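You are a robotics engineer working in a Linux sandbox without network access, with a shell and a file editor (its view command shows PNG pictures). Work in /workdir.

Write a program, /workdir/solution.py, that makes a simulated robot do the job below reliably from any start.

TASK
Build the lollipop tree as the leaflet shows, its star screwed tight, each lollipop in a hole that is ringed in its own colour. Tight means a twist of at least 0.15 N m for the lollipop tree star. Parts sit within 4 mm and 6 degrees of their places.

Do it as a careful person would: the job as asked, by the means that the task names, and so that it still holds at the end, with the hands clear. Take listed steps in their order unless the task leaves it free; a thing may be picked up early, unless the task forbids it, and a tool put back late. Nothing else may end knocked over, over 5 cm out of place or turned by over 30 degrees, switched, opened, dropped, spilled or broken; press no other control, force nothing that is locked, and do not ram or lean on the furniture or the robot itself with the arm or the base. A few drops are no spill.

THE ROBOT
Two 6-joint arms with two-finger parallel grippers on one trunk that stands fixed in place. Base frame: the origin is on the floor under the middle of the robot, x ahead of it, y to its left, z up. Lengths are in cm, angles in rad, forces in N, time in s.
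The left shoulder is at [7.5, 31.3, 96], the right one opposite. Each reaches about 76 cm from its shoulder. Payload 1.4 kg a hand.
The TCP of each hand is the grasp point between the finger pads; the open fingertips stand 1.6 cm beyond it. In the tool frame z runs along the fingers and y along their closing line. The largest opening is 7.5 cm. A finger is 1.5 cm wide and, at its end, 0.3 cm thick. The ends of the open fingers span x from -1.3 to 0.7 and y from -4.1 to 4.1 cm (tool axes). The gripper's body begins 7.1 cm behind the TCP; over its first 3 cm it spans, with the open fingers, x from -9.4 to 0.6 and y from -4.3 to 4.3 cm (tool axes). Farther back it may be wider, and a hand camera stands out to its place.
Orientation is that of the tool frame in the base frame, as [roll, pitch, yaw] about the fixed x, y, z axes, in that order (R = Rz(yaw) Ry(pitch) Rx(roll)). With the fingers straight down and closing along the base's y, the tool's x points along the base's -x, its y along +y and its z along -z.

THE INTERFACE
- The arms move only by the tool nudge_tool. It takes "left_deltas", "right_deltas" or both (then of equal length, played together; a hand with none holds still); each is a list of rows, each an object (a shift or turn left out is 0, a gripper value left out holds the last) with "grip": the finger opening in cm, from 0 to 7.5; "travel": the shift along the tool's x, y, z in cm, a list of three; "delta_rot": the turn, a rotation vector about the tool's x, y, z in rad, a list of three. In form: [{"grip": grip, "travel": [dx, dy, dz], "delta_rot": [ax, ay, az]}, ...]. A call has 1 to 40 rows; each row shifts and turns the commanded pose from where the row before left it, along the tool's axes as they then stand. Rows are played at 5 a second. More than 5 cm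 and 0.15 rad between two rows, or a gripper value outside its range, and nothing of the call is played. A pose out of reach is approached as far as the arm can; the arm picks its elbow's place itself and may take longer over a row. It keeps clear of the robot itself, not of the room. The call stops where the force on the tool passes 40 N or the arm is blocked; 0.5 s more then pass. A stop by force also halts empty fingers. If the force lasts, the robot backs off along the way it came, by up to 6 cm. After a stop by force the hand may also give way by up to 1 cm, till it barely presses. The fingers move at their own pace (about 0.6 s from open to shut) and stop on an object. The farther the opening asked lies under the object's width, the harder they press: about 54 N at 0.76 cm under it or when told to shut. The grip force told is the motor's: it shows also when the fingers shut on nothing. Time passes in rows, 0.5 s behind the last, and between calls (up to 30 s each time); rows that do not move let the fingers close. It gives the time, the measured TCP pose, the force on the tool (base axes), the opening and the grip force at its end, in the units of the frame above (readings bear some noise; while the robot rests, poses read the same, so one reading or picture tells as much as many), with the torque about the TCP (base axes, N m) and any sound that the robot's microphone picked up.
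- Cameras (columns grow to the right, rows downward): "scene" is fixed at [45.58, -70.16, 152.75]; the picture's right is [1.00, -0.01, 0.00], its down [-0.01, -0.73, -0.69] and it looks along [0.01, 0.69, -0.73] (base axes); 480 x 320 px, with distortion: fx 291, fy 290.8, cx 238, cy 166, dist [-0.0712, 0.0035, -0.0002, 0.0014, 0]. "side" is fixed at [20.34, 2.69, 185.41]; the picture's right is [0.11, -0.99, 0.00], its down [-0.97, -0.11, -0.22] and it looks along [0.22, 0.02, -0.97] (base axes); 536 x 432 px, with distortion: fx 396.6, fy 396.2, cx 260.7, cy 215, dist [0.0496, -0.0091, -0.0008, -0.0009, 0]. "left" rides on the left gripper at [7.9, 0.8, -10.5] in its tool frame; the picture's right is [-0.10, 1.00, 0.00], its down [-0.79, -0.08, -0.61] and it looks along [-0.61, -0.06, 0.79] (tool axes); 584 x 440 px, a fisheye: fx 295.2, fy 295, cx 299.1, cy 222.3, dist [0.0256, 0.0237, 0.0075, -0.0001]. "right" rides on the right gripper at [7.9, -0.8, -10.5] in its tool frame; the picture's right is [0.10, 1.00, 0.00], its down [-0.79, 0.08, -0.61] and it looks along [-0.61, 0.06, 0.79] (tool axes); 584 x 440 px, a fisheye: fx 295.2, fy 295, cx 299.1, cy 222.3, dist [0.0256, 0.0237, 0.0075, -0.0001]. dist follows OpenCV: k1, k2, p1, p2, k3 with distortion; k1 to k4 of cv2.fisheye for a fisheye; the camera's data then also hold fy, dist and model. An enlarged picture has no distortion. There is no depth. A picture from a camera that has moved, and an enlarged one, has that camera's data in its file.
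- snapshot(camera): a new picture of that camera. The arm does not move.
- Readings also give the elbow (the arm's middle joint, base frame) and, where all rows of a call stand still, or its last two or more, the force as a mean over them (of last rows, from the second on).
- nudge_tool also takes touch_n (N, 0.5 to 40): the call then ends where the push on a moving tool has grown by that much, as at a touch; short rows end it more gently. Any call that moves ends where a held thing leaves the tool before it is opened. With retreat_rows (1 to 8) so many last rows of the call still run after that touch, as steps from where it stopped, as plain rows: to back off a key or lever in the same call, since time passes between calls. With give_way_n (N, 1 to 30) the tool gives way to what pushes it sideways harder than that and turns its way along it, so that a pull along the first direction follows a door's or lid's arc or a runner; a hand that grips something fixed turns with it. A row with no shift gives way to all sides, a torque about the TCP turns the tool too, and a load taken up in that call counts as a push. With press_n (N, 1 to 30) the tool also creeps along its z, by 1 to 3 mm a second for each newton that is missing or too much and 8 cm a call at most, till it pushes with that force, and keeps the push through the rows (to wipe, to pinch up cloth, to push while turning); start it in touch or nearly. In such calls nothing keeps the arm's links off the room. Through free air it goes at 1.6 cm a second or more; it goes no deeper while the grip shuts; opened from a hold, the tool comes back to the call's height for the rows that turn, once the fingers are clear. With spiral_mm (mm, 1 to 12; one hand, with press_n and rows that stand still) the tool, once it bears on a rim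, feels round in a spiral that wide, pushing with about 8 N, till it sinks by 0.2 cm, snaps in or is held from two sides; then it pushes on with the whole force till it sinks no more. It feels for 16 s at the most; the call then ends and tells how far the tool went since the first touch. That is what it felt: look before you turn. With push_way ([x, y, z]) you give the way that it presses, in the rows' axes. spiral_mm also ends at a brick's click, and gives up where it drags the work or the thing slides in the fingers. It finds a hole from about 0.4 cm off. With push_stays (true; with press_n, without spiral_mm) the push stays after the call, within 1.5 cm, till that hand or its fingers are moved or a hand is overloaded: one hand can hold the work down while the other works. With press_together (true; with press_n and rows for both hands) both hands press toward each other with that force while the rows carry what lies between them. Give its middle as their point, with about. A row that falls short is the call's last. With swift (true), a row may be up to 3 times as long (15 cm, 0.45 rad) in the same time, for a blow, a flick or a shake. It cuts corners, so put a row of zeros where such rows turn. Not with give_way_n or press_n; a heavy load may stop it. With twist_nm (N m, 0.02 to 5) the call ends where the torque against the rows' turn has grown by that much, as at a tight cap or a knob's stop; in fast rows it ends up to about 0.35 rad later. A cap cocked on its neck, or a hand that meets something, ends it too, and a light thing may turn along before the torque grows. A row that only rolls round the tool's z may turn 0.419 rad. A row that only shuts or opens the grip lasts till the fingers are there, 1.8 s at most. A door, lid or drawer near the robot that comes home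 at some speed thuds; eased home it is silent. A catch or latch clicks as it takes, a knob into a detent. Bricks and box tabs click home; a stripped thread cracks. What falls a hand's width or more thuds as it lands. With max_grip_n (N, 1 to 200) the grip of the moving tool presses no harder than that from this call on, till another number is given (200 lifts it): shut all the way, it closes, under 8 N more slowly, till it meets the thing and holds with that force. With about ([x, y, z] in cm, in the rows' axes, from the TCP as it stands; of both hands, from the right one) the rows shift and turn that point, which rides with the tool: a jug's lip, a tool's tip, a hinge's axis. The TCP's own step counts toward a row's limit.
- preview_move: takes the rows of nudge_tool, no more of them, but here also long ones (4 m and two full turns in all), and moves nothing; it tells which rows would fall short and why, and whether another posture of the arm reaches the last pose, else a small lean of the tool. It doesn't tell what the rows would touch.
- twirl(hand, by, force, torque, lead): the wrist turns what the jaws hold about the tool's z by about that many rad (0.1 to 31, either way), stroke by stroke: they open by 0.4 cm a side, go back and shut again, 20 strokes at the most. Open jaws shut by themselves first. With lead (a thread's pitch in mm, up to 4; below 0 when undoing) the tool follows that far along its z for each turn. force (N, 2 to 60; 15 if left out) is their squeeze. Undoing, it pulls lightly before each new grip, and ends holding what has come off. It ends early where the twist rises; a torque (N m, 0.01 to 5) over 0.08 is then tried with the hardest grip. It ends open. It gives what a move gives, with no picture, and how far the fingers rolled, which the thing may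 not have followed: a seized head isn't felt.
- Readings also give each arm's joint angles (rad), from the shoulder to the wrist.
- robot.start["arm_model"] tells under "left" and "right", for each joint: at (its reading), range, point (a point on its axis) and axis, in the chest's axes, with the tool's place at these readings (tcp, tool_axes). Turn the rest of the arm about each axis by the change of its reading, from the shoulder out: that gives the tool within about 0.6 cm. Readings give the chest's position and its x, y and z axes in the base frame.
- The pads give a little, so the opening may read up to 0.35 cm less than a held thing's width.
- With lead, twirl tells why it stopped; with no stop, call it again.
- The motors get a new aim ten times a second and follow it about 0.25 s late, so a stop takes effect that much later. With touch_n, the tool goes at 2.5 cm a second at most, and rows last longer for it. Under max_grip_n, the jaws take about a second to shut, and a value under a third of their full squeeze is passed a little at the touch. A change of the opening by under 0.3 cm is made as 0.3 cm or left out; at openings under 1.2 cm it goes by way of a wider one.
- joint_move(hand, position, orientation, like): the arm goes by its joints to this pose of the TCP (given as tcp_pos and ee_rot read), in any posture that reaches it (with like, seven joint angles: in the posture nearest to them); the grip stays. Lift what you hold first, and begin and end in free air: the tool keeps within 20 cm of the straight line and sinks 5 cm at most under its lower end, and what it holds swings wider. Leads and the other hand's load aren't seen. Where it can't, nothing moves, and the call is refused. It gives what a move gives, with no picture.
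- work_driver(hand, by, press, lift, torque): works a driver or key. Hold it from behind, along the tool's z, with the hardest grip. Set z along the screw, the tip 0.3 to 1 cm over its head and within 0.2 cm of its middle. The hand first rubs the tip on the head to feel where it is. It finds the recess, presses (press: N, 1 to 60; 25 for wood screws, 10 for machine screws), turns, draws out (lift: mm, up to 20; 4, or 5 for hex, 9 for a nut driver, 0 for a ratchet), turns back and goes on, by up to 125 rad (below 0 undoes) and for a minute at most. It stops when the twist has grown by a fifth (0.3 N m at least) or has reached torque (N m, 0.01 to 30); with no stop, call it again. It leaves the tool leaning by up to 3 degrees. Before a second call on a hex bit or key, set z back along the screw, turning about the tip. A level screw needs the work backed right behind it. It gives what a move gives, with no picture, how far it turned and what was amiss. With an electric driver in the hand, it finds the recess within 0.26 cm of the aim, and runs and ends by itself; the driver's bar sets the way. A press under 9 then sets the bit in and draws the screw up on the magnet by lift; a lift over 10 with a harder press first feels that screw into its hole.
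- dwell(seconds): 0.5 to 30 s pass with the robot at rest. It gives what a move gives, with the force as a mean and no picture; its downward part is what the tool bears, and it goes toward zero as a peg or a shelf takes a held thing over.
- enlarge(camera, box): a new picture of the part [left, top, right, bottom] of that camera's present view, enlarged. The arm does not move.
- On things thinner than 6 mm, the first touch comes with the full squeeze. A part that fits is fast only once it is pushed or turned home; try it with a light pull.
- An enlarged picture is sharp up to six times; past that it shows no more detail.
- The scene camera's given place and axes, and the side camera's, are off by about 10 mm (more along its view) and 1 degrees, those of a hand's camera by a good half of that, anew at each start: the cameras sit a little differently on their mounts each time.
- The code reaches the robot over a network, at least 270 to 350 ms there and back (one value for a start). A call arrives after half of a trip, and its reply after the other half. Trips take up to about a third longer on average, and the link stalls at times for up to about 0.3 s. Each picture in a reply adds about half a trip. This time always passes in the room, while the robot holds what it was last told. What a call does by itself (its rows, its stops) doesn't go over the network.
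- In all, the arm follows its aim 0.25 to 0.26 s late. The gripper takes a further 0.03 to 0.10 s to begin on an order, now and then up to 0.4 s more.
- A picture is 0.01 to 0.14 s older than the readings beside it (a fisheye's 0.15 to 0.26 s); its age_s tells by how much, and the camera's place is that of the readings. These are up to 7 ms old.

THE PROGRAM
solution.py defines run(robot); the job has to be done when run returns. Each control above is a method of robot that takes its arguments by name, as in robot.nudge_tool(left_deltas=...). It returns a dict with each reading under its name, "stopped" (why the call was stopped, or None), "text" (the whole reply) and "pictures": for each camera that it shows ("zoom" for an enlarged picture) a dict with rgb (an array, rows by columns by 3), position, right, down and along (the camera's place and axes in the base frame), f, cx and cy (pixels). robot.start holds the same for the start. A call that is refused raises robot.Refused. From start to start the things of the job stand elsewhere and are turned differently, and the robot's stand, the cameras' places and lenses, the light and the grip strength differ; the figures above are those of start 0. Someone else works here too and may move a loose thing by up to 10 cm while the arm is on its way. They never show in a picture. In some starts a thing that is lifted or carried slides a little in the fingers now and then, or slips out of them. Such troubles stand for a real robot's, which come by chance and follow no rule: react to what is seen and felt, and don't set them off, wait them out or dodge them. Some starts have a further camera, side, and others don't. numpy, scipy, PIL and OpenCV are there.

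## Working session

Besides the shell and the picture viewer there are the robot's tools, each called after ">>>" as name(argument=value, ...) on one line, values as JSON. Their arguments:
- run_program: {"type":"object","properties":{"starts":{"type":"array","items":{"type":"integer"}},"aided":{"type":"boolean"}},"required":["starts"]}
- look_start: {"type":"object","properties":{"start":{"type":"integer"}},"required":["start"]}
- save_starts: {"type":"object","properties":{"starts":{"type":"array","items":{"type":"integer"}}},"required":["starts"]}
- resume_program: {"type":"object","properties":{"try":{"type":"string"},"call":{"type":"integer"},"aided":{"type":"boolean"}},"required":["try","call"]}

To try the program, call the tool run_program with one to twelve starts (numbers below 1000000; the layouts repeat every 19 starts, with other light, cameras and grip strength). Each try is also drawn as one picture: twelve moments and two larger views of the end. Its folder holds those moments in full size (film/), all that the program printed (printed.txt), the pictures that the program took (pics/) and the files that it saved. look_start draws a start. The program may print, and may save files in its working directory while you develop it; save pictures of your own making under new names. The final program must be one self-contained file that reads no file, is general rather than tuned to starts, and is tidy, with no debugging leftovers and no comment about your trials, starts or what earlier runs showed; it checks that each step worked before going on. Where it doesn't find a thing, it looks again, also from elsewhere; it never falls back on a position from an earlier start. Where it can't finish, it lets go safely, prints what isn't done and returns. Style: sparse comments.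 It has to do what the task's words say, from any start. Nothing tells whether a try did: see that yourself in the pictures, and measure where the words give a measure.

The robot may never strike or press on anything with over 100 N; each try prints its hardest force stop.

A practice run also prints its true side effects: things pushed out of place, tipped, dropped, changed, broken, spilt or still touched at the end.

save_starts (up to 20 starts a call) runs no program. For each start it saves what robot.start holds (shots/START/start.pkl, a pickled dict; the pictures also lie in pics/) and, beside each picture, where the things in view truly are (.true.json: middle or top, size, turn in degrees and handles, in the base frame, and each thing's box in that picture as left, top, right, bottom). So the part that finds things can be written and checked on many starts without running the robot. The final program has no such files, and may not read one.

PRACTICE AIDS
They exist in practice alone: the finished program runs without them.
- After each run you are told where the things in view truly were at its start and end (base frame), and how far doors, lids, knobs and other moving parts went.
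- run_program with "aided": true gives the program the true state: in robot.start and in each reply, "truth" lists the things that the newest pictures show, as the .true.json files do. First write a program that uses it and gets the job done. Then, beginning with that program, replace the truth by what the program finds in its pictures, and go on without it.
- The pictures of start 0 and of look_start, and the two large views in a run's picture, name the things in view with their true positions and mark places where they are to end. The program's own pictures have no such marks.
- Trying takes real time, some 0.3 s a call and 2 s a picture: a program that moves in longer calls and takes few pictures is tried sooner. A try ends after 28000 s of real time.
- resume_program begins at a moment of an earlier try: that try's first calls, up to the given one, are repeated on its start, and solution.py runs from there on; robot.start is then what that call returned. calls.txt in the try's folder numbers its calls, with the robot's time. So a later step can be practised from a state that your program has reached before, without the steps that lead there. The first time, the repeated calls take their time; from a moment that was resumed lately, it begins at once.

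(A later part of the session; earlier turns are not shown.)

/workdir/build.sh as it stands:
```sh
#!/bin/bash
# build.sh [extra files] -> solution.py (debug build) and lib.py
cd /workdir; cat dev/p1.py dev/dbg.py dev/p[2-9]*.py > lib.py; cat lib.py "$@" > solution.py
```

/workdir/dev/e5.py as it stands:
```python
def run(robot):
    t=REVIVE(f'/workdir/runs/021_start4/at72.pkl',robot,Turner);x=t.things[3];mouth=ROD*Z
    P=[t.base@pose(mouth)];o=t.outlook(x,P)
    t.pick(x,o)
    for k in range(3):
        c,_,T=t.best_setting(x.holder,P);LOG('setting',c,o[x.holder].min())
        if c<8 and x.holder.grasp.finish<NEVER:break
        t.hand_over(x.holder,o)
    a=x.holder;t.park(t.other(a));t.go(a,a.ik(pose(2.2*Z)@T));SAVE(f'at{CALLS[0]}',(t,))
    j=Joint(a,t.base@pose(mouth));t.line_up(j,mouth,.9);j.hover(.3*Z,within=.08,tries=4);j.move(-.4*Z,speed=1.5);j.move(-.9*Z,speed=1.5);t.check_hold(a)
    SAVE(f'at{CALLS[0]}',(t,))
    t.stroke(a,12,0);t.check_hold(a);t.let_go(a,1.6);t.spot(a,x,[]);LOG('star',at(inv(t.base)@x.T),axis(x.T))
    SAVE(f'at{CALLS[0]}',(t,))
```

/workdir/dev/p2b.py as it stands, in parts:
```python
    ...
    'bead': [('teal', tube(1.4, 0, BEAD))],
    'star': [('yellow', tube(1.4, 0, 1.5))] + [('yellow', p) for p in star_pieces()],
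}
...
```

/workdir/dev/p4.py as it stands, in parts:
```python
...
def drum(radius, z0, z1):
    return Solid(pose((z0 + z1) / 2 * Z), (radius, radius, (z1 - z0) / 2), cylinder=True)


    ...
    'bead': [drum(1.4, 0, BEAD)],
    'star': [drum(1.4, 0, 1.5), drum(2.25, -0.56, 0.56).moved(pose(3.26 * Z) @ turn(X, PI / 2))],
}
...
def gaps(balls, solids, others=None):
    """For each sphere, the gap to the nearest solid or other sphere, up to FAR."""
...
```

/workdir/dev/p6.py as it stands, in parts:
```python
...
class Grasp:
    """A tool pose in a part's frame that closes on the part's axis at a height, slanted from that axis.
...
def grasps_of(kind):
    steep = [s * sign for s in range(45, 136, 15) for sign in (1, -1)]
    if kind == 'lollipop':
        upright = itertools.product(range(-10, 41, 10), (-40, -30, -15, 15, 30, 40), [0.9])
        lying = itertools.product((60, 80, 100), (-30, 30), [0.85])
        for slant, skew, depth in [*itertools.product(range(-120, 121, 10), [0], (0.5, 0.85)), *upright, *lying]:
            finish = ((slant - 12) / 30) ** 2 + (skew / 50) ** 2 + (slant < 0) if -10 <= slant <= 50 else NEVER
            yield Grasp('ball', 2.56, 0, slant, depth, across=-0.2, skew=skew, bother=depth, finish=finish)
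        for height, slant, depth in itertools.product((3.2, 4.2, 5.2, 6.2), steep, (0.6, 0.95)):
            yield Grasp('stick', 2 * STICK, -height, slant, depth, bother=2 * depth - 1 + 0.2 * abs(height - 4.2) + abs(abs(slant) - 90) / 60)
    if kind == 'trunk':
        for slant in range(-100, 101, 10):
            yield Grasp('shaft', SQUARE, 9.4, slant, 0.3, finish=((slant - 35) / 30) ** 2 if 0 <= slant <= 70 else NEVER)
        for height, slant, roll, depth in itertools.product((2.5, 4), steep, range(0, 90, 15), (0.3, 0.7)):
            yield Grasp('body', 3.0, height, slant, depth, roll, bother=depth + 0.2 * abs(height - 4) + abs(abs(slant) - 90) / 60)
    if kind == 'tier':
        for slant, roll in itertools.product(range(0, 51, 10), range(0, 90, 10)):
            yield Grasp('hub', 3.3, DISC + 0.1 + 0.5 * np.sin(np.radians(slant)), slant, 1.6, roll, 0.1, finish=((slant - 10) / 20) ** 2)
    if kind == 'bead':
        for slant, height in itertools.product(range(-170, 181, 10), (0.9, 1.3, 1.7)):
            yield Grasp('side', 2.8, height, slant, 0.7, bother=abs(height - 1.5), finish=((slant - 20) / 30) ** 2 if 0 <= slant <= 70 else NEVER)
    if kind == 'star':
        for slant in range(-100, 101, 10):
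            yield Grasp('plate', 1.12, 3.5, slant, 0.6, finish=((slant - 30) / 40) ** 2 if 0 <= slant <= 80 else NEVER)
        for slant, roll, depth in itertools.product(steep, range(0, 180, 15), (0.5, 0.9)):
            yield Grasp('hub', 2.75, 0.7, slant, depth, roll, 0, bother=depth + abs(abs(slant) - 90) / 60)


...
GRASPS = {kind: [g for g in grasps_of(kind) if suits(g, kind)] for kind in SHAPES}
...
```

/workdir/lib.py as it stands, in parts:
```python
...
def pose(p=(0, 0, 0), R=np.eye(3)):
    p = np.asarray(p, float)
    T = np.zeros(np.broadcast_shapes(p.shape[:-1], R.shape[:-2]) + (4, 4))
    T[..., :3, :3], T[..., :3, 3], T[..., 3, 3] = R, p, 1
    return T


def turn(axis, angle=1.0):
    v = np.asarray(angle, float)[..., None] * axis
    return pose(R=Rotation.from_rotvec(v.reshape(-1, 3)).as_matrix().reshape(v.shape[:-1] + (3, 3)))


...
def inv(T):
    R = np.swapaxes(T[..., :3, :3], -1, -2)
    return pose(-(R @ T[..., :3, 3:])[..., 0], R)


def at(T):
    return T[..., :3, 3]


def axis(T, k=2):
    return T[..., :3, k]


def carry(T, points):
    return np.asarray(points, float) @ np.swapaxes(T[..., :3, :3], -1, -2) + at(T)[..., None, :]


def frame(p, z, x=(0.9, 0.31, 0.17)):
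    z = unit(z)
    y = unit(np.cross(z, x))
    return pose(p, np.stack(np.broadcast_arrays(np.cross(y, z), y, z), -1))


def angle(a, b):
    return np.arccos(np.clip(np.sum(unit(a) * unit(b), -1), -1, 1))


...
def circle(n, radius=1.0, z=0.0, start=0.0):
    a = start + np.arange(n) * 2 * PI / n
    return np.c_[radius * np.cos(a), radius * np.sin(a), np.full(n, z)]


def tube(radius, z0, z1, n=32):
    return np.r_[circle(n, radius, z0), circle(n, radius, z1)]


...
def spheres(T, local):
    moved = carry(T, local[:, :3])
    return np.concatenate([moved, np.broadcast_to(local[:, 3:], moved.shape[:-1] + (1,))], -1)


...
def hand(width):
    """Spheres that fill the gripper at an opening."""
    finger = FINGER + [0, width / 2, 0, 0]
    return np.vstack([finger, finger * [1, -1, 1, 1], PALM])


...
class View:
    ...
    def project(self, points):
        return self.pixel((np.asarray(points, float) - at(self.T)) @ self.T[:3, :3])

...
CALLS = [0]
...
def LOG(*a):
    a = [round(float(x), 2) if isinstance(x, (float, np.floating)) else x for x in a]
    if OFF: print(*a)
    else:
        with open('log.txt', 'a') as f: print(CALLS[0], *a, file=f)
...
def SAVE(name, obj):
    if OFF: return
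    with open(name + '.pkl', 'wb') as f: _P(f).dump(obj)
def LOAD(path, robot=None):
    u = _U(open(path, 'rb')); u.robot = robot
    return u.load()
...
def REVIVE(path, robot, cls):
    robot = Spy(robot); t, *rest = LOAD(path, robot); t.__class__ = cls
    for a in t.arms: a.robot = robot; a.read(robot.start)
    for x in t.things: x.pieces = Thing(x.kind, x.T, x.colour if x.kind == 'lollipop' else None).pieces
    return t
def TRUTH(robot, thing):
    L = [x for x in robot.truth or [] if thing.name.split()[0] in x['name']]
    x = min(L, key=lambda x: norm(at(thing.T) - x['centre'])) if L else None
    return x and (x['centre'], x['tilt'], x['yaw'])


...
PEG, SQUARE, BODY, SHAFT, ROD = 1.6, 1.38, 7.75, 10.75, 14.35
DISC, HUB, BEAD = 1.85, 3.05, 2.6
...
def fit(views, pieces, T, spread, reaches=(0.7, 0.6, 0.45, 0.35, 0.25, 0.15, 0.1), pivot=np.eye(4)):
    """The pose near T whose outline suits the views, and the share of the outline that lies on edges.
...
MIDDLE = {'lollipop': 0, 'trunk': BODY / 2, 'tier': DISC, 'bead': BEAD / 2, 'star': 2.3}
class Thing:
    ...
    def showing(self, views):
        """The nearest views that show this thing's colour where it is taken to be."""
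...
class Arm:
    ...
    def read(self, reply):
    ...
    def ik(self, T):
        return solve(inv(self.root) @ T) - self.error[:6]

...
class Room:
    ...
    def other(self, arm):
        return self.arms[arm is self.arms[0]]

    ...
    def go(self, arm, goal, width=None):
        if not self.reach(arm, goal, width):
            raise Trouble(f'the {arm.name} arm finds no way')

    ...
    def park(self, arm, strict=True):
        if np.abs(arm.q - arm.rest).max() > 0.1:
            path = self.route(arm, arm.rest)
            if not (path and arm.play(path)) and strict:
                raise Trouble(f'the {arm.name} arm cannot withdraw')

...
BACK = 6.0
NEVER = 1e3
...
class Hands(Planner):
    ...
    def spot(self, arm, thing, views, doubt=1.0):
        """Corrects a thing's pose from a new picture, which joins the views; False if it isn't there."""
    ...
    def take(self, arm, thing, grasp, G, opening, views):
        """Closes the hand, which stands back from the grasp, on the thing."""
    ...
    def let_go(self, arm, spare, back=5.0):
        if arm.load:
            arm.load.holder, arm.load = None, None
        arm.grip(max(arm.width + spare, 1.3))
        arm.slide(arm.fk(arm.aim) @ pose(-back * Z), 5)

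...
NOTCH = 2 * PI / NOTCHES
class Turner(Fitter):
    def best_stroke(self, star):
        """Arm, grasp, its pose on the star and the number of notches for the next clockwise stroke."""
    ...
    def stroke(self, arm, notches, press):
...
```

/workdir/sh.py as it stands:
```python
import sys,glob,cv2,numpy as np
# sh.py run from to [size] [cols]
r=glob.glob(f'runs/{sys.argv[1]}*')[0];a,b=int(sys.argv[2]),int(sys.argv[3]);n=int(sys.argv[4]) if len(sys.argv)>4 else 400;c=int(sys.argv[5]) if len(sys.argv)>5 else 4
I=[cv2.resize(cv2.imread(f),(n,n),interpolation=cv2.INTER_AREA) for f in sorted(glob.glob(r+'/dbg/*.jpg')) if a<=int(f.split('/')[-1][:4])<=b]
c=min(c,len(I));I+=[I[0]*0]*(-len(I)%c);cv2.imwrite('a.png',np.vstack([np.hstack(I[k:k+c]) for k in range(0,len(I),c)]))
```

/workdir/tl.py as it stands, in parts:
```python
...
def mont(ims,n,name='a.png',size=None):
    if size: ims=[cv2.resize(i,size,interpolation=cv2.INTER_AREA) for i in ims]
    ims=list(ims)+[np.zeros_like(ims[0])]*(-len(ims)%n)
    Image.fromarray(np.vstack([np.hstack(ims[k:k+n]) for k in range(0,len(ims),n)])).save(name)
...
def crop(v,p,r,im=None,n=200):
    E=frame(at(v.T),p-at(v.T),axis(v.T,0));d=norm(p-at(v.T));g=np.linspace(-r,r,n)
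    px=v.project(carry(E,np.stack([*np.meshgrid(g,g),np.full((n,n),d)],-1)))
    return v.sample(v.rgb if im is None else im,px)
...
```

View /workdir/start0/pics/000_scene.png

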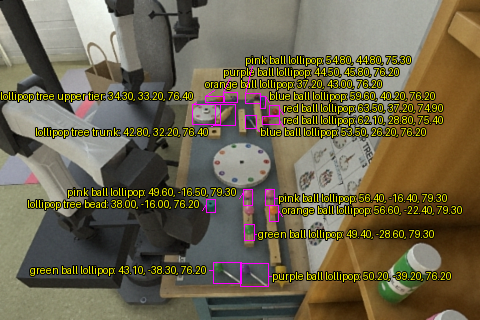

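```bash
cd /workdir; ./build.sh dev/e5.py; ls runs/021_start4 runs/022_start4; cat runs/021_start4/log.txt | tail -60
```

```text
runs/021_start4:
at14.pkl
at27.pkl
at38.pkl
at51.pkl
at62.pkl
at72.pkl
calls.txt
dbg
film
film.png
log.txt
pics
printed.txt
solution.py

runs/022_start4:
calls.txt
dbg
film
film.png
log.txt
pics
printed.txt
solution.py
2 pick trunk 0.59 left shaft [39.01 20.42 76.83] axis in tool [-0.5   0.   -0.87] 2.98
4    spot trunk [ 0.12 -0.02  0.07] [ 0.76 -1.96 -4.19] q 0.64
6    spot trunk [ 0.01  0.   -0.03] [-0.03 -0.52  0.27] q 0.64
11    take left shaft off [0.08 0.01 0.05] [ 0.16 -0.15 -0.04]
12    width 1.33 1.38 53.3
14    hold trunk [4.55 0.02 8.31] [-0.52 -0.   -0.86] moved [ 0.16 -0.02 -0.05] 0.92 q 0.43
14 setting 0.12 0.07
16       to [0.  0.  0.9] tip [ 0.01 -0.02  0.99] tilt [-0.19  0.4   0.27] F [ 8.1 -5.3  0.4]
17    hold trunk [4.55 0.01 8.35] [-0.52 -0.01 -0.85] moved [ 0.   -0.    0.03] 0.37 q 0.53
17    tree [-0.02 -0.02  0.05] [-0.15 -0.12 -0.03] q 0.88
17    corners [0.03 0.03 0.41 0.03]
18       to [ 0.25 -0.25  0.6 ] tip [-0.09 -0.32  0.12] tilt [-6.48 -6.42 -0.24] F [ 2.2 -2.  -0.6]
19       to [ 0.25 -0.25  0.6 ] tip [ 0.12 -0.27  0.39] tilt [-6.58 -6.77 -0.3 ] F [ 6.5 -5.8 -0.8]
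20       to [ 0.25 -0.25  0.6 ] tip [ 0.1  -0.27  0.38] tilt [-6.57 -6.65 -0.3 ] F [ 1.1  0.3 -2.6]
21       to [ 0.25 -0.25 -0.5 ] tip [ 0.46 -0.38  0.17] tilt [-6.97 -7.25 -0.27] F [-1.3  0.4 -0.3]
22       to [-0.45  0.45 -0.7 ] tip [ 0.21 -0.15 -0.03] tilt [-7.62 -7.91 -0.28] F [ 5.3 -6.  -1.7]
23       to [-0.1  0.1 -1.2] tip [ 0.04  0.12 -0.65] tilt [-0.1   0.51 -0.16] F [-3.8  2.9 -0.7]
24       to [-0.  -0.  -2.1] tip [ 0.04  0.13 -1.43] tilt [ 0.11  0.79 -0.17] F [-1.7  1.5  0.8]
27    spot trunk [0.33 0.03 0.03] [-0.07 -2.04  0.17] q 0.89
27    left [ 0.38  0.03 -1.57] [-0.04  0.    1.  ] ([48.5, 2.0, 83.6], 0, -89.0)
27 seated True 193.4
27 pick tier 1.88 left hub [37.53 30.42 75.13] axis in tool [-0.5   0.   -0.87] 4.9
29    spot tier [0.04 0.14 0.03] [-0.54  0.01  0.01] q 0.97
31    spot tier [ 0.    0.01 -0.02] [ 0.01 -0.02 -0.01] q 0.97
35    take left hub off [ 0.06 -0.03 -0.02] [-0.66  0.23  0.25]
36    width 3.21 3.3 52.6
38    hold tier [ 1.2  -0.02  3.48] [-0.5   0.01 -0.87] moved [ 0.09 -0.12 -0.01] 0.17 q 0.85
38 setting 0.43 1.29
40       to [0.  0.  4.5] tip [0.06 0.02 4.41] tilt [-0.4  -0.8  -0.12] F [-2.2  2.6 -2.3]
41    hold tier [ 1.2  -0.04  3.49] [-0.5   0.01 -0.87] moved [ 0.   -0.03  0.01] 0.1 q 0.96
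41    tree [0.1  0.08 0.06] [ 0.01 -0.09  0.3 ] q 0.63
42       to [0.  0.  4.1] tip [0.05 0.09 3.98] tilt [-0.44 -0.68 -0.33] F [ 4.6 -3.2  1. ]
42    corners [0.31 0.33 0.79 0.32]
43       to [0.25 0.25 0.6 ] tip [0.23 0.18 0.23] tilt [-6.54  4.94  0.14] F [-4.   5.5 -2.8]
44       to [0.25 0.25 0.6 ] tip [0.24 0.23 0.5 ] tilt [-6.54  4.96  0.07] F [ 2.  -1.1 -0.4]
45       to [ 0.25  0.25 -0.5 ] tip [ 0.28  0.19 -0.45] tilt [-6.56  5.17  0.08] F [-4.5  5.7 -2.4]
46       to [-0.45 -0.45 -0.7 ] tip [-0.25 -0.11 -0.46] tilt [-6.57  5.53 -0.06] F [ 1.  -1.6  0.8]
47       to [-0.1 -0.1 -1.2] tip [ 0.03  0.05 -0.98] tilt [-0.78 -0.39 -0.23] F [ 6.2 -6.6 -0.9]
48       to [-0.  -0.  -3.5] tip [-0.05  0.15 -2.85] tilt [-0.46 -0.24 -0.03] F [ 0.9 -2.6  1.6]
51    spot tier [-0.06 -0.12  0.14] [-0.07 -0.2  -0.02] q 0.97
51    left [ 0.07  0.11 -2.86] [-0.01  0.    1.  ] ([48.6, 2.0, 86.5], 0, -180.0)
51 seated True 231.8
51 pick bead 3.66 left side [ 39.34 -15.75  75.1 ] axis in tool [-0.34  0.   -0.94] 4.4
52    go left 2 [ 38.09 -13.67  83.4 ] off 0.6
53    spot bead [0.03 0.11 0.06] [ 0.3  -0.35 -0.  ] q 0.94
55    spot bead [ 0.    0.01 -0.02] [ 0.11 -0.08 -0.  ] q 0.97
59    take left side off [ 0.05 -0.17  0.19] [-0.06 -0.24 -0.24]
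60    width 2.7 2.8 31.0
62    hold bead [0.25 0.   2.08] [-0.32  0.03 -0.95] moved [ 0.01 -0.15 -0.02] 2.19 q 0.83
62 setting 2.7 1.98
64       to [0.  0.  0.9] tip [-0.04  0.12  0.68] tilt [0.21 0.1  0.01] F [-4.9  3.2 -1.8]
65    hold bead [ 0.27 -0.02  2.08] [-0.33  0.03 -0.94] moved [ 0.02 -0.02 -0.  ] 0.6 q 0.79
65    tree [0.11 0.08 0.2 ] [-0.31 -0.14  0.27] q 0.83
66       to [0.  0.  0.4] tip [-0.11  0.18  0.12] tilt [0.52 0.17 0.07] F [ 9.8 -7.9  2.7]
67       to [0.  0.  0.4] tip [0.   0.1  0.66] tilt [ 0.28 -0.17  0.1 ] F [-2.   1.8 -0.9]
68       to [ 0.   0.  -0.8] tip [-0.04  0.12 -0.91] tilt [0.53 0.33 0.08] F [11.6 -7.6  2.2]
69       to [-0.   -0.   -4.05] tip [ 0.11  0.05 -3.5 ] tilt [ 0.15 -0.21  0.13] F [ 3.8 -2.1  0.8]
72    spot bead [0.06 0.08 0.  ] [ 0.14  0.06 -0.  ] q 0.79
72    left [ 0.06  0.08 -3.55] [-0.  0.  1.] ([48.6, 2.0, 89.4], 0, -88.0)
72 seated True 262.7
```

>>> resume_program(try="021_start4", call=148)

```text
start 4: the program crashed; ended at 305 s after 23 calls; force stops 0; side effects: wk finial is still touched; picture: runs/023_start4/film.png
truly, at the start (base frame, cm): lollipop tree trunk middle [38.0, 20.0, 83.0], turned -90.0 degrees; lollipop tree upper tier middle [36.7, 30.1, 76.4], turned 99.0 degrees; lollipop tree bead middle [38.0, -16.0, 76.2], turned -90.0 degrees; red ball lollipop middle [70.7, 32.7, 74.9], turned 162.0 degrees; orange ball lollipop middle [56.6, -22.4, 79.3], turned -90.0 degrees; green ball lollipop middle [49.4, -28.6, 79.3], turned -90.0 degrees; blue ball lollipop middle [60.5, 43.4, 75.3], turned 99.0 degrees; purple ball lollipop middle [54.7, -39.7, 76.2], turned -109.0 degrees; red ball lollipop middle [61.2, 24.0, 75.3], turned 131.0 degrees; orange ball lollipop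 middle [41.6, 43.4, 75.3], turned -160.0 degrees; green ball lollipop middle [60.8, -39.1, 76.2], turned -118.0 degrees; blue ball lollipop middle [56.6, 26.4, 79.3], turned -90.0 degrees; purple ball lollipop middle [47.5, 40.8, 76.2], turned 49.0 degrees; pink ball lollipop middle [49.6, -16.5, 79.3], turned -90.0 degrees; pink ball lollipop middle [53.9, 44.7, 76.2], turned -24.0 degrees; pink ball lollipop middle [56.4, -16.4, 79.3], turned -90.0 degrees
truly, at the end (base frame, cm): lollipop tree trunk middle [48.5, 2.0, 83.6], turned -90.0 degrees; lollipop tree upper tier middle [48.5, 2.0, 86.5], turned -180.0 degrees; lollipop tree bead middle [48.6, 2.0, 89.4], turned -88.0 degrees; red ball lollipop middle [70.7, 32.7, 74.9], turned 162.0 degrees; orange ball lollipop middle [56.6, -22.4, 79.3], turned -90.0 degrees; green ball lollipop middle [49.4, -28.6, 79.3], turned -90.0 degrees; blue ball lollipop middle [60.5, 43.4, 75.3], turned 99.0 degrees; purple ball lollipop middle [54.7, -39.7, 76.2], turned -109.0 degrees; red ball lollipop middle [61.2, 24.0, 75.3], turned 131.0 degrees; orange ball lollipop middle [41.6, 43.4, 75.3], turned -160.0 degrees; green ball lollipop middle [60.8, -39.1, 76.2], turned -118.0 degrees; blue ball lollipop middle [56.6, 26.4, 79.3], turned -90.0 degrees; purple ball lollipop middle [47.5, 40.8, 76.2], turned 49.0 degrees; pink ball lollipop middle [49.6, -16.5, 79.3], turned -90.0 degrees; pink ball lollipop middle [53.9, 44.7, 76.2], turned -24.0 degrees; pink ball lollipop middle [56.4, -16.4, 79.3], turned -90.0 degrees
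Traceback (most recent call last):
  File "solution.py", line 1845, in run
    t.hand_over(x.holder,o)
    ~~~~~~~~~~~^^^^^^^^^^^^
  File "solution.py", line 1683, in hand_over
    raise Trouble(f'the {thing.name} was missed')
<run_path>.Trouble: the star was missed
```

```bash
cd /workdir; cat runs/023_start4/log.txt; python sh.py 023 0 100 400 3
```

```text
0 pick star 12.88 right hub [ 45.6  -36.74  76.85] axis in tool [-0.71  0.    0.71] 3.55
3    spot star [ 0.13  0.07 -0.06] [-1.17 -0.31 -0.  ] q 0.93
5    spot star [ 0.03  0.01 -0.05] [-0.24 -0.11 -0.19] q 0.88
8    take right hub off [ 0.01  0.02 -0.04] [-0.18  0.08 -0.14]
9    width 2.52 2.75 31.3
11    hold star [ 0.6  -0.02  0.39] [-0.66  0.03  0.75] moved [ 0.02 -0.04  0.02] 4.07 q 0.58
11 setting 1004.02 1.38
11 hand over star to left plate axis in tool [-0.77  0.   -0.64] [42.86 17.39 87.91]
14    spot star [-0.03  0.35  0.05] [-3.05 -5.6  -4.97] q 0.57
16    spot star [-0.01  0.05  0.  ] [-0.06 -0.37 -0.42] q 0.67
20    take left plate off [ 0.08 -0.07  0.02] [ 0.23 -0.54  0.28]
21    width 1.55 1.12 33.2
```

View /workdir/a.png

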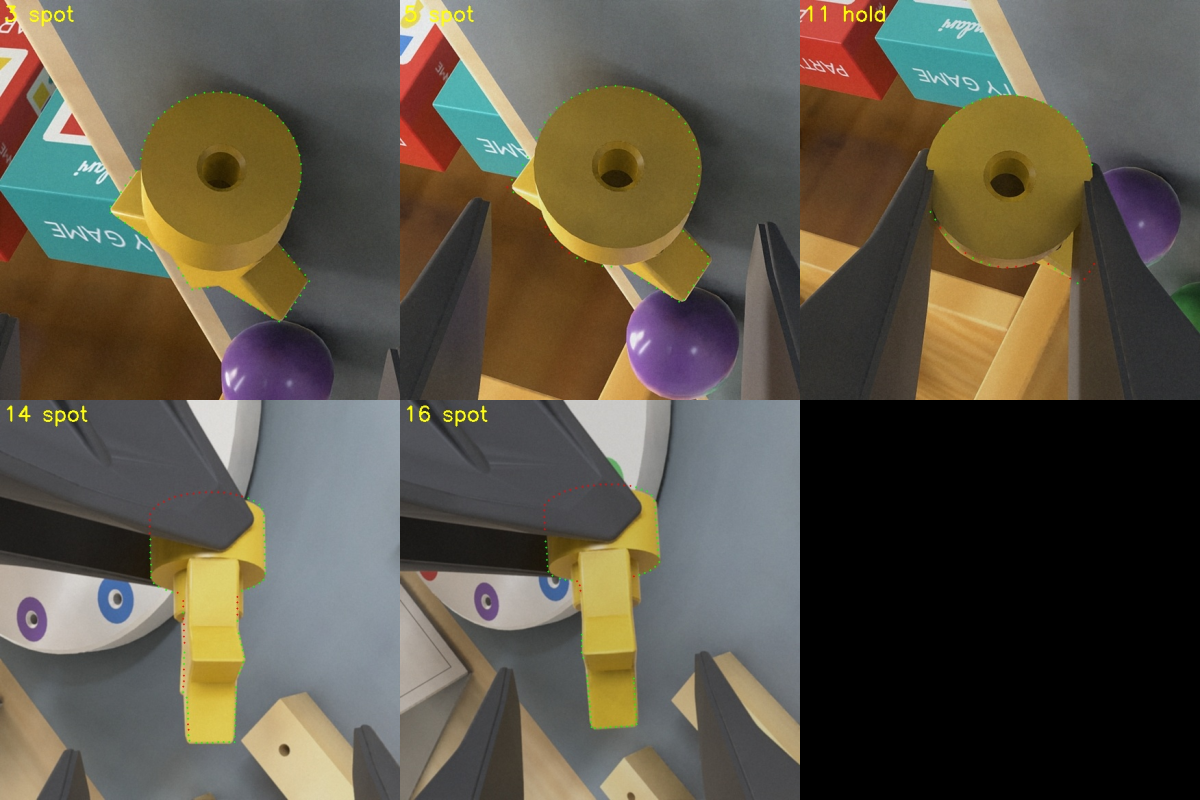

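```bash
cd /workdir; cat > t1.py <<'E'
exec(open('tl.py').read())
ims=[]
for f in ['0014_spot','0016_spot']:
    v,sh=LOAD(f'runs/023_start4/dbg/{f}.pkl');T=sh[0][1]
    ims.append(crop(v,at(T)+2.8*axis(T),2.6,n=450))
for s in (4,1,7,9):
    t,tr=LOAD(f'st/{s}.pkl');x=[y for y in t.things if y.kind=='star'][0]
    v=x.showing(t.views)[0]
    ims.append(crop(v,x.middle,3.2,n=450))
mont(ims,3)
E
python t1.py
```

```text
(no output)
```

View /workdir/a.png

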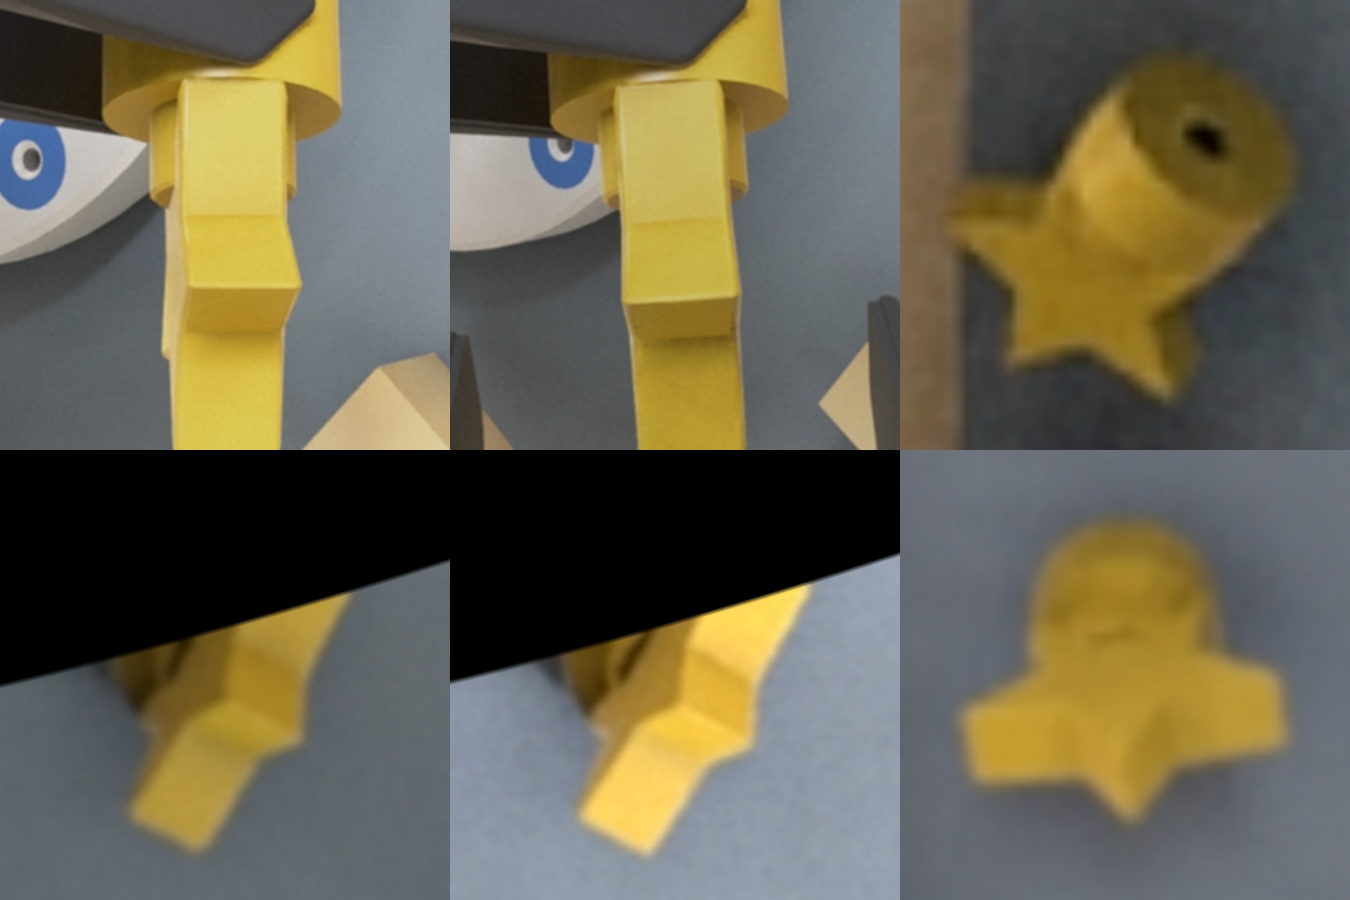

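```bash
cd /workdir; cat > t1.py <<'E'
exec(open('tl.py').read())
ims=[]
for f in ['0014_spot','0016_spot']:
    v,sh=LOAD(f'runs/023_start4/dbg/{f}.pkl');T=sh[0][1];im=v.rgb.copy()
    for z in (1.5,2.0,2.5,3.0):
        for a in v.project(carry(T,circle(60,.85,z))): cv2.circle(im,tuple(int(round(c)) for c in a),1,(255,0,0) if z==2.5 else (0,0,255),-1)
    ims.append(crop(v,at(T)+2.4*axis(T),2.0,im,n=600));print(v.rgb.shape,carry(inv(T),[at(v.T)]))
mont(ims,2)
E
python t1.py
```

```text
(584, 584, 3) [[-18.71  -1.69   7.51]]
(584, 584, 3) [[-15.85   0.19   6.01]]
```

View /workdir/a.png

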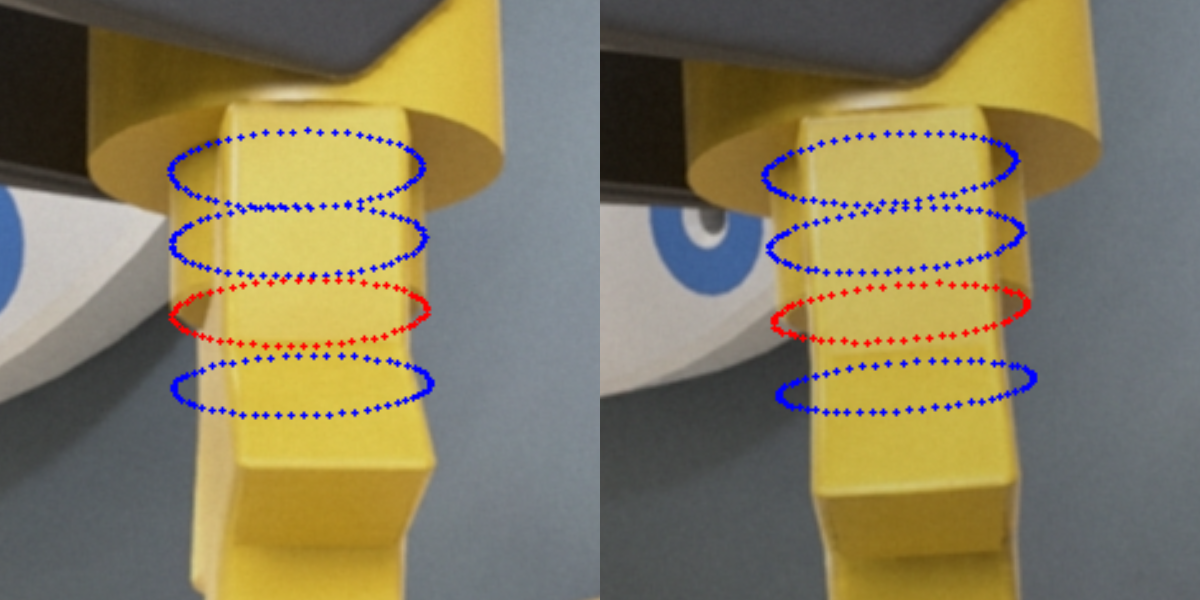

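```bash
cd /workdir; python - <<'E'
import re
def sub(f,a,b):
    s=open(f).read();assert a in s,(f,a);open(f,'w').write(s.replace(a,b))
sub('dev/p2b.py',"[('yellow', tube(1.4, 0, 1.5))] +","[('yellow', tube(1.4, 0, 1.5)), ('yellow', tube(0.85, 1.5, 2.5))] +")
sub('dev/p4.py',"'star': [drum(1.4, 0, 1.5), ","'star': [drum(1.4, 0, 1.5), drum(0.9, 1.5, 2.75), ")
sub('dev/p6.py',"yield Grasp('plate', 1.12, 3.5, slant, 0.6,","yield Grasp('plate', 1.12, 3.9, slant, 0.6,")
E
cat > ed.py <<'E'
def sub(f,a,b):
    f=f'/workdir/dev/{f}.py';s=open(f).read();assert s.count(a)==1,(f,a,s.count(a));open(f,'w').write(s.replace(a,b))
E
./build.sh dev/e5.py; cat > t1.py <<'E'
exec(open('tl.py').read())
print([round(np.degrees(angle(axis(g.G),-Z))*np.sign(g.G[0,2])) for g in GRASPS['star'] if g.zone=='plate'])
for g in GRASPS['star']:
    if g.zone=='plate': print(round(np.degrees(angle(axis(g.G),-Z))*np.sign(g.G[0,2])),gaps(spheres(g.G,hand(1.12)),[drum(.85,1.5,2.5),drum(1.4,0,1.5)]).min().round(2),end=' | ')
E
python t1.py
```

```text
[-70, -60, -50, -40, -30, -20, -10, 0, 10, 80, 90, 100]
-70 0.25 | -60 0.35 | -50 0.44 | -40 0.4 | -30 0.35 | -20 0.34 | -10 0.34 | 0 0.38 | 10 0.27 | 80 0.34 | 90 0.45 | 100 0.37 | 
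```

>>> resume_program(try="021_start4", call=148)

```text
start 4: the program ran to its end; ended at 335 s after 41 calls; force stops 0; side effects: none; picture: runs/024_start4/film.png
truly, at the start (base frame, cm): lollipop tree trunk middle [38.0, 20.0, 83.0], turned -90.0 degrees; lollipop tree upper tier middle [36.7, 30.1, 76.4], turned 99.0 degrees; lollipop tree bead middle [38.0, -16.0, 76.2], turned -90.0 degrees; red ball lollipop middle [70.7, 32.7, 74.9], turned 162.0 degrees; orange ball lollipop middle [56.6, -22.4, 79.3], turned -90.0 degrees; green ball lollipop middle [49.4, -28.6, 79.3], turned -90.0 degrees; blue ball lollipop middle [60.5, 43.4, 75.3], turned 99.0 degrees; purple ball lollipop middle [54.7, -39.7, 76.2], turned -109.0 degrees; red ball lollipop middle [61.2, 24.0, 75.3], turned 131.0 degrees; orange ball lollipop middle [41.6, 43.4, 75.3], turned -160.0 degrees; green ball lollipop middle [60.8, -39.1, 76.2], turned -118.0 degrees; blue ball lollipop middle [56.6, 26.4, 79.3], turned -90.0 degrees; purple ball lollipop middle [47.5, 40.8, 76.2], turned 49.0 degrees; pink ball lollipop middle [49.6, -16.5, 79.3], turned -90.0 degrees; pink ball lollipop middle [53.9, 44.7, 76.2], turned -24.0 degrees; pink ball lollipop middle [56.4, -16.4, 79.3], turned -90.0 degrees
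truly, at the end (base frame, cm): lollipop tree trunk middle [48.5, 2.0, 83.6], turned -92.0 degrees; lollipop tree upper tier middle [48.5, 2.0, 86.5], turned 177.0 degrees; lollipop tree bead middle [48.5, 1.9, 89.4], turned -90.0 degrees; red ball lollipop middle [70.7, 32.7, 74.9], turned 162.0 degrees; orange ball lollipop middle [56.6, -22.4, 79.3], turned -90.0 degrees; green ball lollipop middle [49.4, -28.6, 79.3], turned -90.0 degrees; blue ball lollipop middle [60.5, 43.4, 75.3], turned 99.0 degrees; purple ball lollipop middle [54.7, -39.7, 76.2], turned -109.0 degrees; red ball lollipop middle [61.2, 24.0, 75.3], turned 131.0 degrees; orange ball lollipop middle [41.6, 43.4, 75.3], turned -160.0 degrees; green ball lollipop middle [60.8, -39.1, 76.2], turned -118.0 degrees; blue ball lollipop middle [56.6, 26.4, 79.3], turned -90.0 degrees; purple ball lollipop middle [47.5, 40.8, 76.2], turned 49.0 degrees; pink ball lollipop middle [49.6, -16.5, 79.3], turned -90.0 degrees; pink ball lollipop middle [53.9, 44.7, 76.2], turned -24.0 degrees; pink ball lollipop middle [56.4, -16.4, 79.3], turned -90.0 degrees
```

```bash
cd /workdir; cat runs/024_start4/log.txt; python sh.py 024 14 100 400 4; tail -12 runs/024_start4/calls.txt | cut -c1-400
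```

```text
0 pick star 13.46 right hub [ 45.6  -36.74  76.85] axis in tool [-0.71  0.    0.71] 3.55
3    spot star [ 0.12  0.09 -0.06] [-1.16 -0.26  0.03] q 0.93
5    spot star [ 0.02 -0.02 -0.04] [-0.16 -0.11 -0.09] q 0.9
9    take right hub off [ 0.03 -0.07  0.03] [-0.1   0.14 -0.21]
10    width 2.52 2.75 31.1
12    hold star [ 0.65 -0.02  0.26] [-0.65  0.02  0.76] moved [-0.03  0.   -0.03] 4.05 q 0.55
12 setting 1004.02 2.2
12 hand over star to left plate axis in tool [-0.98  0.   -0.17] [39.12 23.43 86.01]
15    spot star [ 0.02  0.25 -0.1 ] [-6.41 -1.57  2.48] q 0.51
17    spot star [ 0.01  0.05 -0.01] [-0.26  0.04 -0.26] q 0.54
21    take left plate off [ 0.02 -0.04  0.1 ] [ 0.   -0.47  0.23]
22    width 1.17 1.12 34.2
25    hold star [ 3.31 -0.    1.03] [-0.99 -0.02 -0.15] moved [-0.1   0.06 -0.1 ] 1.89 q 0.56
26 setting 0.79 2.35
28       to [0.  0.  0.9] tip [ 0.08 -0.    0.98] tilt [-0.31  0.16  0.07] F [-0.6 -1.5  1.7]
29    hold star [ 3.25 -0.01  1.16] [-0.99 -0.01 -0.15] moved [-0.06 -0.01  0.13] 0.6 q 0.65
29    tree [-0.19 -0.24 -0.11] [ 0.07 -0.42 -0.11] q 0.68
30       to [0.  0.  0.3] tip [0.09 0.07 0.43] tilt [-0.17 -0.02 -0.15] F [-0.6  0.1  0.3]
31       to [0.  0.  0.3] tip [0.04 0.06 0.32] tilt [-0.12 -0.02 -0.04] F [-0.8 -0.5 -0.1]
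32       to [-0.  -0.  -0.4] tip [ 0.08 -0.02 -0.38] tilt [-0.04 -0.05  0.06] F [-0.1  1.4  1.1]
33       to [-0.  -0.  -0.9] tip [ 0.04  0.08 -0.6 ] tilt [-0.03 -0.3   0.13] F [ 0.8 -0.2  2.2]
34    hold star [ 3.23 -0.    1.17] [-0.99 -0.   -0.16] moved [-0.02  0.01  0.01] 0.66 q 0.68
35       turn 30.0 at [-0.03 -0.26 13.6 ] [ -0.35  -0.91 -29.1 ] w 1.17 M [0.17 0.23 0.09] F [-0.3 -0.2  3.7]
36       turn 60.0 at [ 0.02 -0.35 13.63] [ -0.42  -1.02 -59.38] w 1.16 M [-0.08 -0.14  0.05] F [-2.2  1.4  0.5]
37       turn 90.0 at [-0.27 -0.55 13.67] [ -0.15  -0.86 -90.02] w 1.16 M [-0.14 -0.03  0.11] F [-2.   0.1 -3.2]
38    hold star [ 3.23 -0.01  1.11] [-0.99 -0.   -0.14] moved [-0.   -0.01 -0.06] 1.44 q 0.52
41    spot star [0.1  0.04 0.11] [-1.13  1.99 -0.09] q 0.21
41 star [-0.3  -0.5  13.68] [-0.02 -0.01  1.  ]
178 318.7 s nudge_tool
179 319.8 s nudge_tool
180 321.2 s nudge_tool
181 322.5 s nudge_tool
182 322.8 s enlarge
183 325.8 s nudge_tool
184 328.2 s nudge_tool
185 330.8 s nudge_tool
186 331.1 s enlarge
187 332.7 s nudge_tool
188 334.6 s nudge_tool
189 334.9 s enlarge
```

View /workdir/a.png

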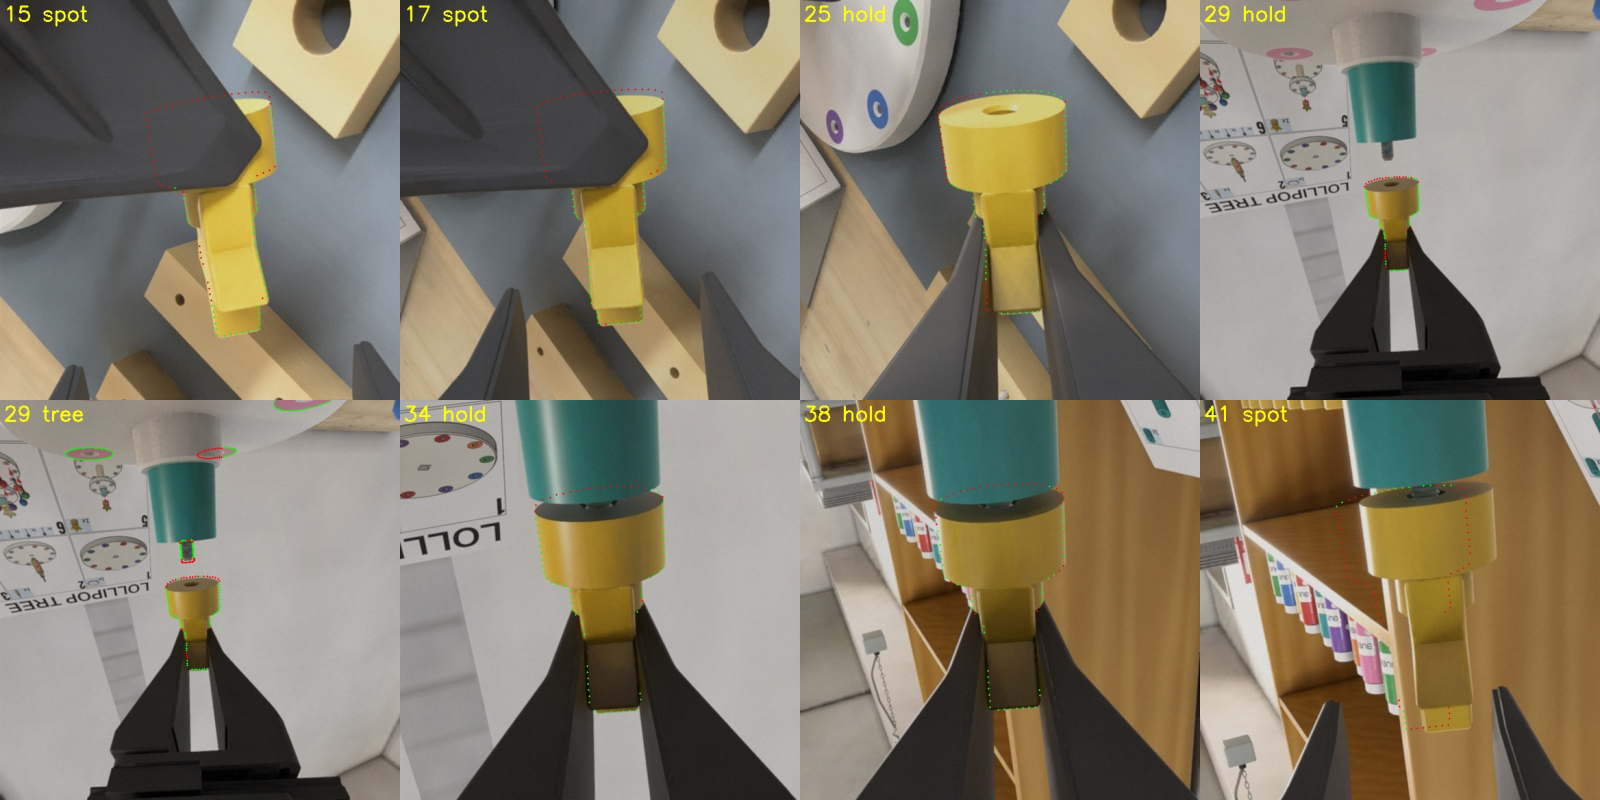

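```bash
cd /workdir; python - <<'E'
from ed import sub
sub('p6',"yield Grasp('plate', 1.12, 3.9, slant, 0.6, finish=((slant - 30) / 40) ** 2 if 0 <= slant <= 80 else NEVER)",
"yield Grasp('plate', 1.12, 3.9 + 0.2 * (10 < slant < 80), slant, 0.7, finish=((slant - 50) / 50) ** 2 if 0 <= slant <= 90 else NEVER)")
sub('p7',"""        T, quality = max((fit(views, thing.pieces, thing.T @ turn(Z, roll), spread, pivot=pose(MIDDLE[thing.kind] * Z)) for roll in rolls),
                         key=lambda result: result[1])
""","""        attempt = lambda guesses: max((fit(views, thing.pieces, T, spread, pivot=pose(MIDDLE[thing.kind] * Z)) for T in guesses), key=lambda r: r[1])
        T, quality = attempt(thing.T @ turn(Z, rolls))
        if quality < 0.45:
            del views[:-1]
            T, quality = attempt([T, *pose(carry(frame(0 * Z, thing.middle - at(views[0].T)), circle(7, 0.8))) @ thing.T])
""")
E
./build.sh; cat > t1.py <<'E'
exec(open('tl.py').read())
sl=lambda g:round(np.degrees(angle(axis(g.G),-Z))*np.sign(g.G[0,2]))
print([sl(g) for g in GRASPS['star'] if g.zone=='plate'])
for s in (0,1,2,5,6,8,9):
    t,tr=LOAD(f'st/{s}.pkl');t.__class__=Turner
    for x,z in zip(t.things,(0,BODY,BODY+HUB,13.6)): x.T=t.base@pose(z*Z)
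    star=t.things[3];out=[];t0=time.time()
    for k in range(8):
        a,g,G,n=t.best_stroke(star);out.append((a.name[0],sl(g),n));star.T=star.T@turn(Z,-n*NOTCH)
    print(s,at(t.base),out,round((time.time()-t0)/8,2))
E
export OMP_NUM_THREADS=1 OPENBLAS_NUM_THREADS=1; python t1.py
```

```text
[-70, -60, -50, -40, -30, -20, -10, 0, 10, 20, 30, 40, 50, 60, 70, 80, 90, 100]
0 [48.53  3.17 77.54] [('l', 50, 13), ('r', 50, 14), ('l', 50, 10), ('r', 50, 14), ('l', 50, 10), ('r', 50, 14), ('l', 50, 10), ('r', 50, 14)] 0.04
1 [43.33  7.21 77.49] [('l', 50, 13), ('r', 60, 14), ('l', 50, 10), ('r', 60, 14), ('l', 50, 10), ('r', 60, 14), ('l', 50, 10), ('r', 60, 14)] 0.05
2 [53.9  -4.22 77.37] [('l', 80, 13), ('r', 50, 15), ('l', 80, 9), ('r', 50, 15), ('l', 80, 9), ('r', 50, 15), ('l', 80, 9), ('r', 50, 15)] 0.04
5 [42.75  9.   77.92] [('l', 50, 14), ('r', 50, 12), ('l', 50, 12), ('r', 50, 12), ('l', 50, 12), ('r', 50, 12), ('l', 50, 12), ('r', 50, 12)] 0.04
6 [37.56  6.2  77.7 ] [('l', 40, 15), ('r', 50, 11), ('l', 40, 13), ('r', 50, 11), ('l', 40, 13), ('r', 50, 11), ('l', 40, 13), ('r', 50, 11)] 0.05
8 [38.22  1.54 77.33] [('l', 50, 15), ('r', 50, 12), ('l', 50, 12), ('r', 50, 12), ('l', 50, 12), ('r', 50, 12), ('l', 50, 12), ('r', 50, 12)] 0.04
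9 [42.65  1.3  77.84] [('l', 50, 14), ('r', 50, 13), ('l', 50, 11), ('r', 50, 13), ('l', 50, 11), ('r', 50, 13), ('l', 50, 11), ('r', 50, 13)] 0.04
```

```bash
cd /workdir; cat > dev/e6.py <<'E'
def run(robot):
    t=REVIVE(f'/workdir/runs/024_start4/at41.pkl',robot,Turner);x=t.things[3];bead=t.things[2];trunk=t.things[0]
    for k in range(14):
        a,g,G,n=t.best_stroke(x);t.park(t.other(a))
        t.go(a,a.ik(x.T@G@pose(-BACK*Z)),5.0);views=[]
        t.spot(a,x,views,2)
        B,q=fit(views,bead.pieces,x.T@pose(-(BEAD+.2)*Z),[.1,.1,.3,.02,.02,1e-3])
        LOG('STROKE',k,a.name,n,'star',at(inv(t.base)@x.T),'gap',at(inv(B)@x.T)-BEAD*Z,q,TRUTH(a.robot,trunk),a.robot.clock)
        if not t.take(a,x,g,G,3.2,views): LOG('missed');continue
        SAVE(f'at{CALLS[0]}',(t,))
        tight=t.stroke(a,n,.3)
        t.let_go(a,1.8)
        if tight: break
    t.spot(a,x,[]);LOG(TRUTH(a.robot,trunk))
E
python - <<'E'
from ed import sub
sub('p8a',"""        for k in range(0, notches, 4):
            ks = np.arange(k + 1, min(k + 4, notches) + 1)""","""        for k in range(0, notches, 2):
            ks = np.arange(k + 1, min(k + 2, notches) + 1)""")
sub('p8a',"'F', arm.force)\n","'F', arm.force, arm.robot.last['text'][-100:] if 'crack' in arm.robot.last['text'] else '')\n")
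sub('p8a',"if arm.width > 1.3: return True","if arm.width > 1.35 or abs(arm.torque[2]) > 0.6: return True")
E
./build.sh dev/e6.py
```

```text
(no output)
```

>>> resume_program(try="024_start4", call=189, aided=true)

```text
start 4: the program ran to its end; ended at 419 s after 57 calls; force stops 0; side effects: none; picture: runs/025_start4/film.png
truly, at the start (base frame, cm): lollipop tree trunk middle [38.0, 20.0, 83.0], turned -90.0 degrees; lollipop tree upper tier middle [36.7, 30.1, 76.4], turned 99.0 degrees; lollipop tree bead middle [38.0, -16.0, 76.2], turned -90.0 degrees; red ball lollipop middle [70.7, 32.7, 74.9], turned 162.0 degrees; orange ball lollipop middle [56.6, -22.4, 79.3], turned -90.0 degrees; green ball lollipop middle [49.4, -28.6, 79.3], turned -90.0 degrees; blue ball lollipop middle [60.5, 43.4, 75.3], turned 99.0 degrees; purple ball lollipop middle [54.7, -39.7, 76.2], turned -109.0 degrees; red ball lollipop middle [61.2, 24.0, 75.3], turned 131.0 degrees; orange ball lollipop middle [41.6, 43.4, 75.3], turned -160.0 degrees; green ball lollipop middle [60.8, -39.1, 76.2], turned -118.0 degrees; blue ball lollipop middle [56.6, 26.4, 79.3], turned -90.0 degrees; purple ball lollipop middle [47.5, 40.8, 76.2], turned 49.0 degrees; pink ball lollipop middle [49.6, -16.5, 79.3], turned -90.0 degrees; pink ball lollipop middle [53.9, 44.7, 76.2], turned -24.0 degrees; pink ball lollipop middle [56.4, -16.4, 79.3], turned -90.0 degrees
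truly, at the end (base frame, cm): lollipop tree trunk middle [48.5, 2.0, 83.6], turned -90.0 degrees; lollipop tree upper tier middle [48.5, 2.0, 86.5], turned 180.0 degrees; lollipop tree bead middle [48.6, 2.0, 89.4], turned -88.0 degrees; red ball lollipop middle [70.7, 32.7, 74.9], turned 162.0 degrees; orange ball lollipop middle [56.6, -22.4, 79.3], turned -90.0 degrees; green ball lollipop middle [49.4, -28.6, 79.3], turned -90.0 degrees; blue ball lollipop middle [60.5, 43.4, 75.3], turned 99.0 degrees; purple ball lollipop middle [54.7, -39.7, 76.2], turned -109.0 degrees; red ball lollipop middle [61.2, 24.0, 75.3], turned 131.0 degrees; orange ball lollipop middle [41.6, 43.4, 75.3], turned -160.0 degrees; green ball lollipop middle [60.8, -39.1, 76.2], turned -118.0 degrees; blue ball lollipop middle [56.6, 26.4, 79.3], turned -90.0 degrees; purple ball lollipop middle [47.5, 40.8, 76.2], turned 49.0 degrees; pink ball lollipop middle [49.6, -16.5, 79.3], turned -90.0 degrees; pink ball lollipop middle [53.9, 44.7, 76.2], turned -24.0 degrees; pink ball lollipop middle [56.4, -16.4, 79.3], turned -90.0 degrees
```

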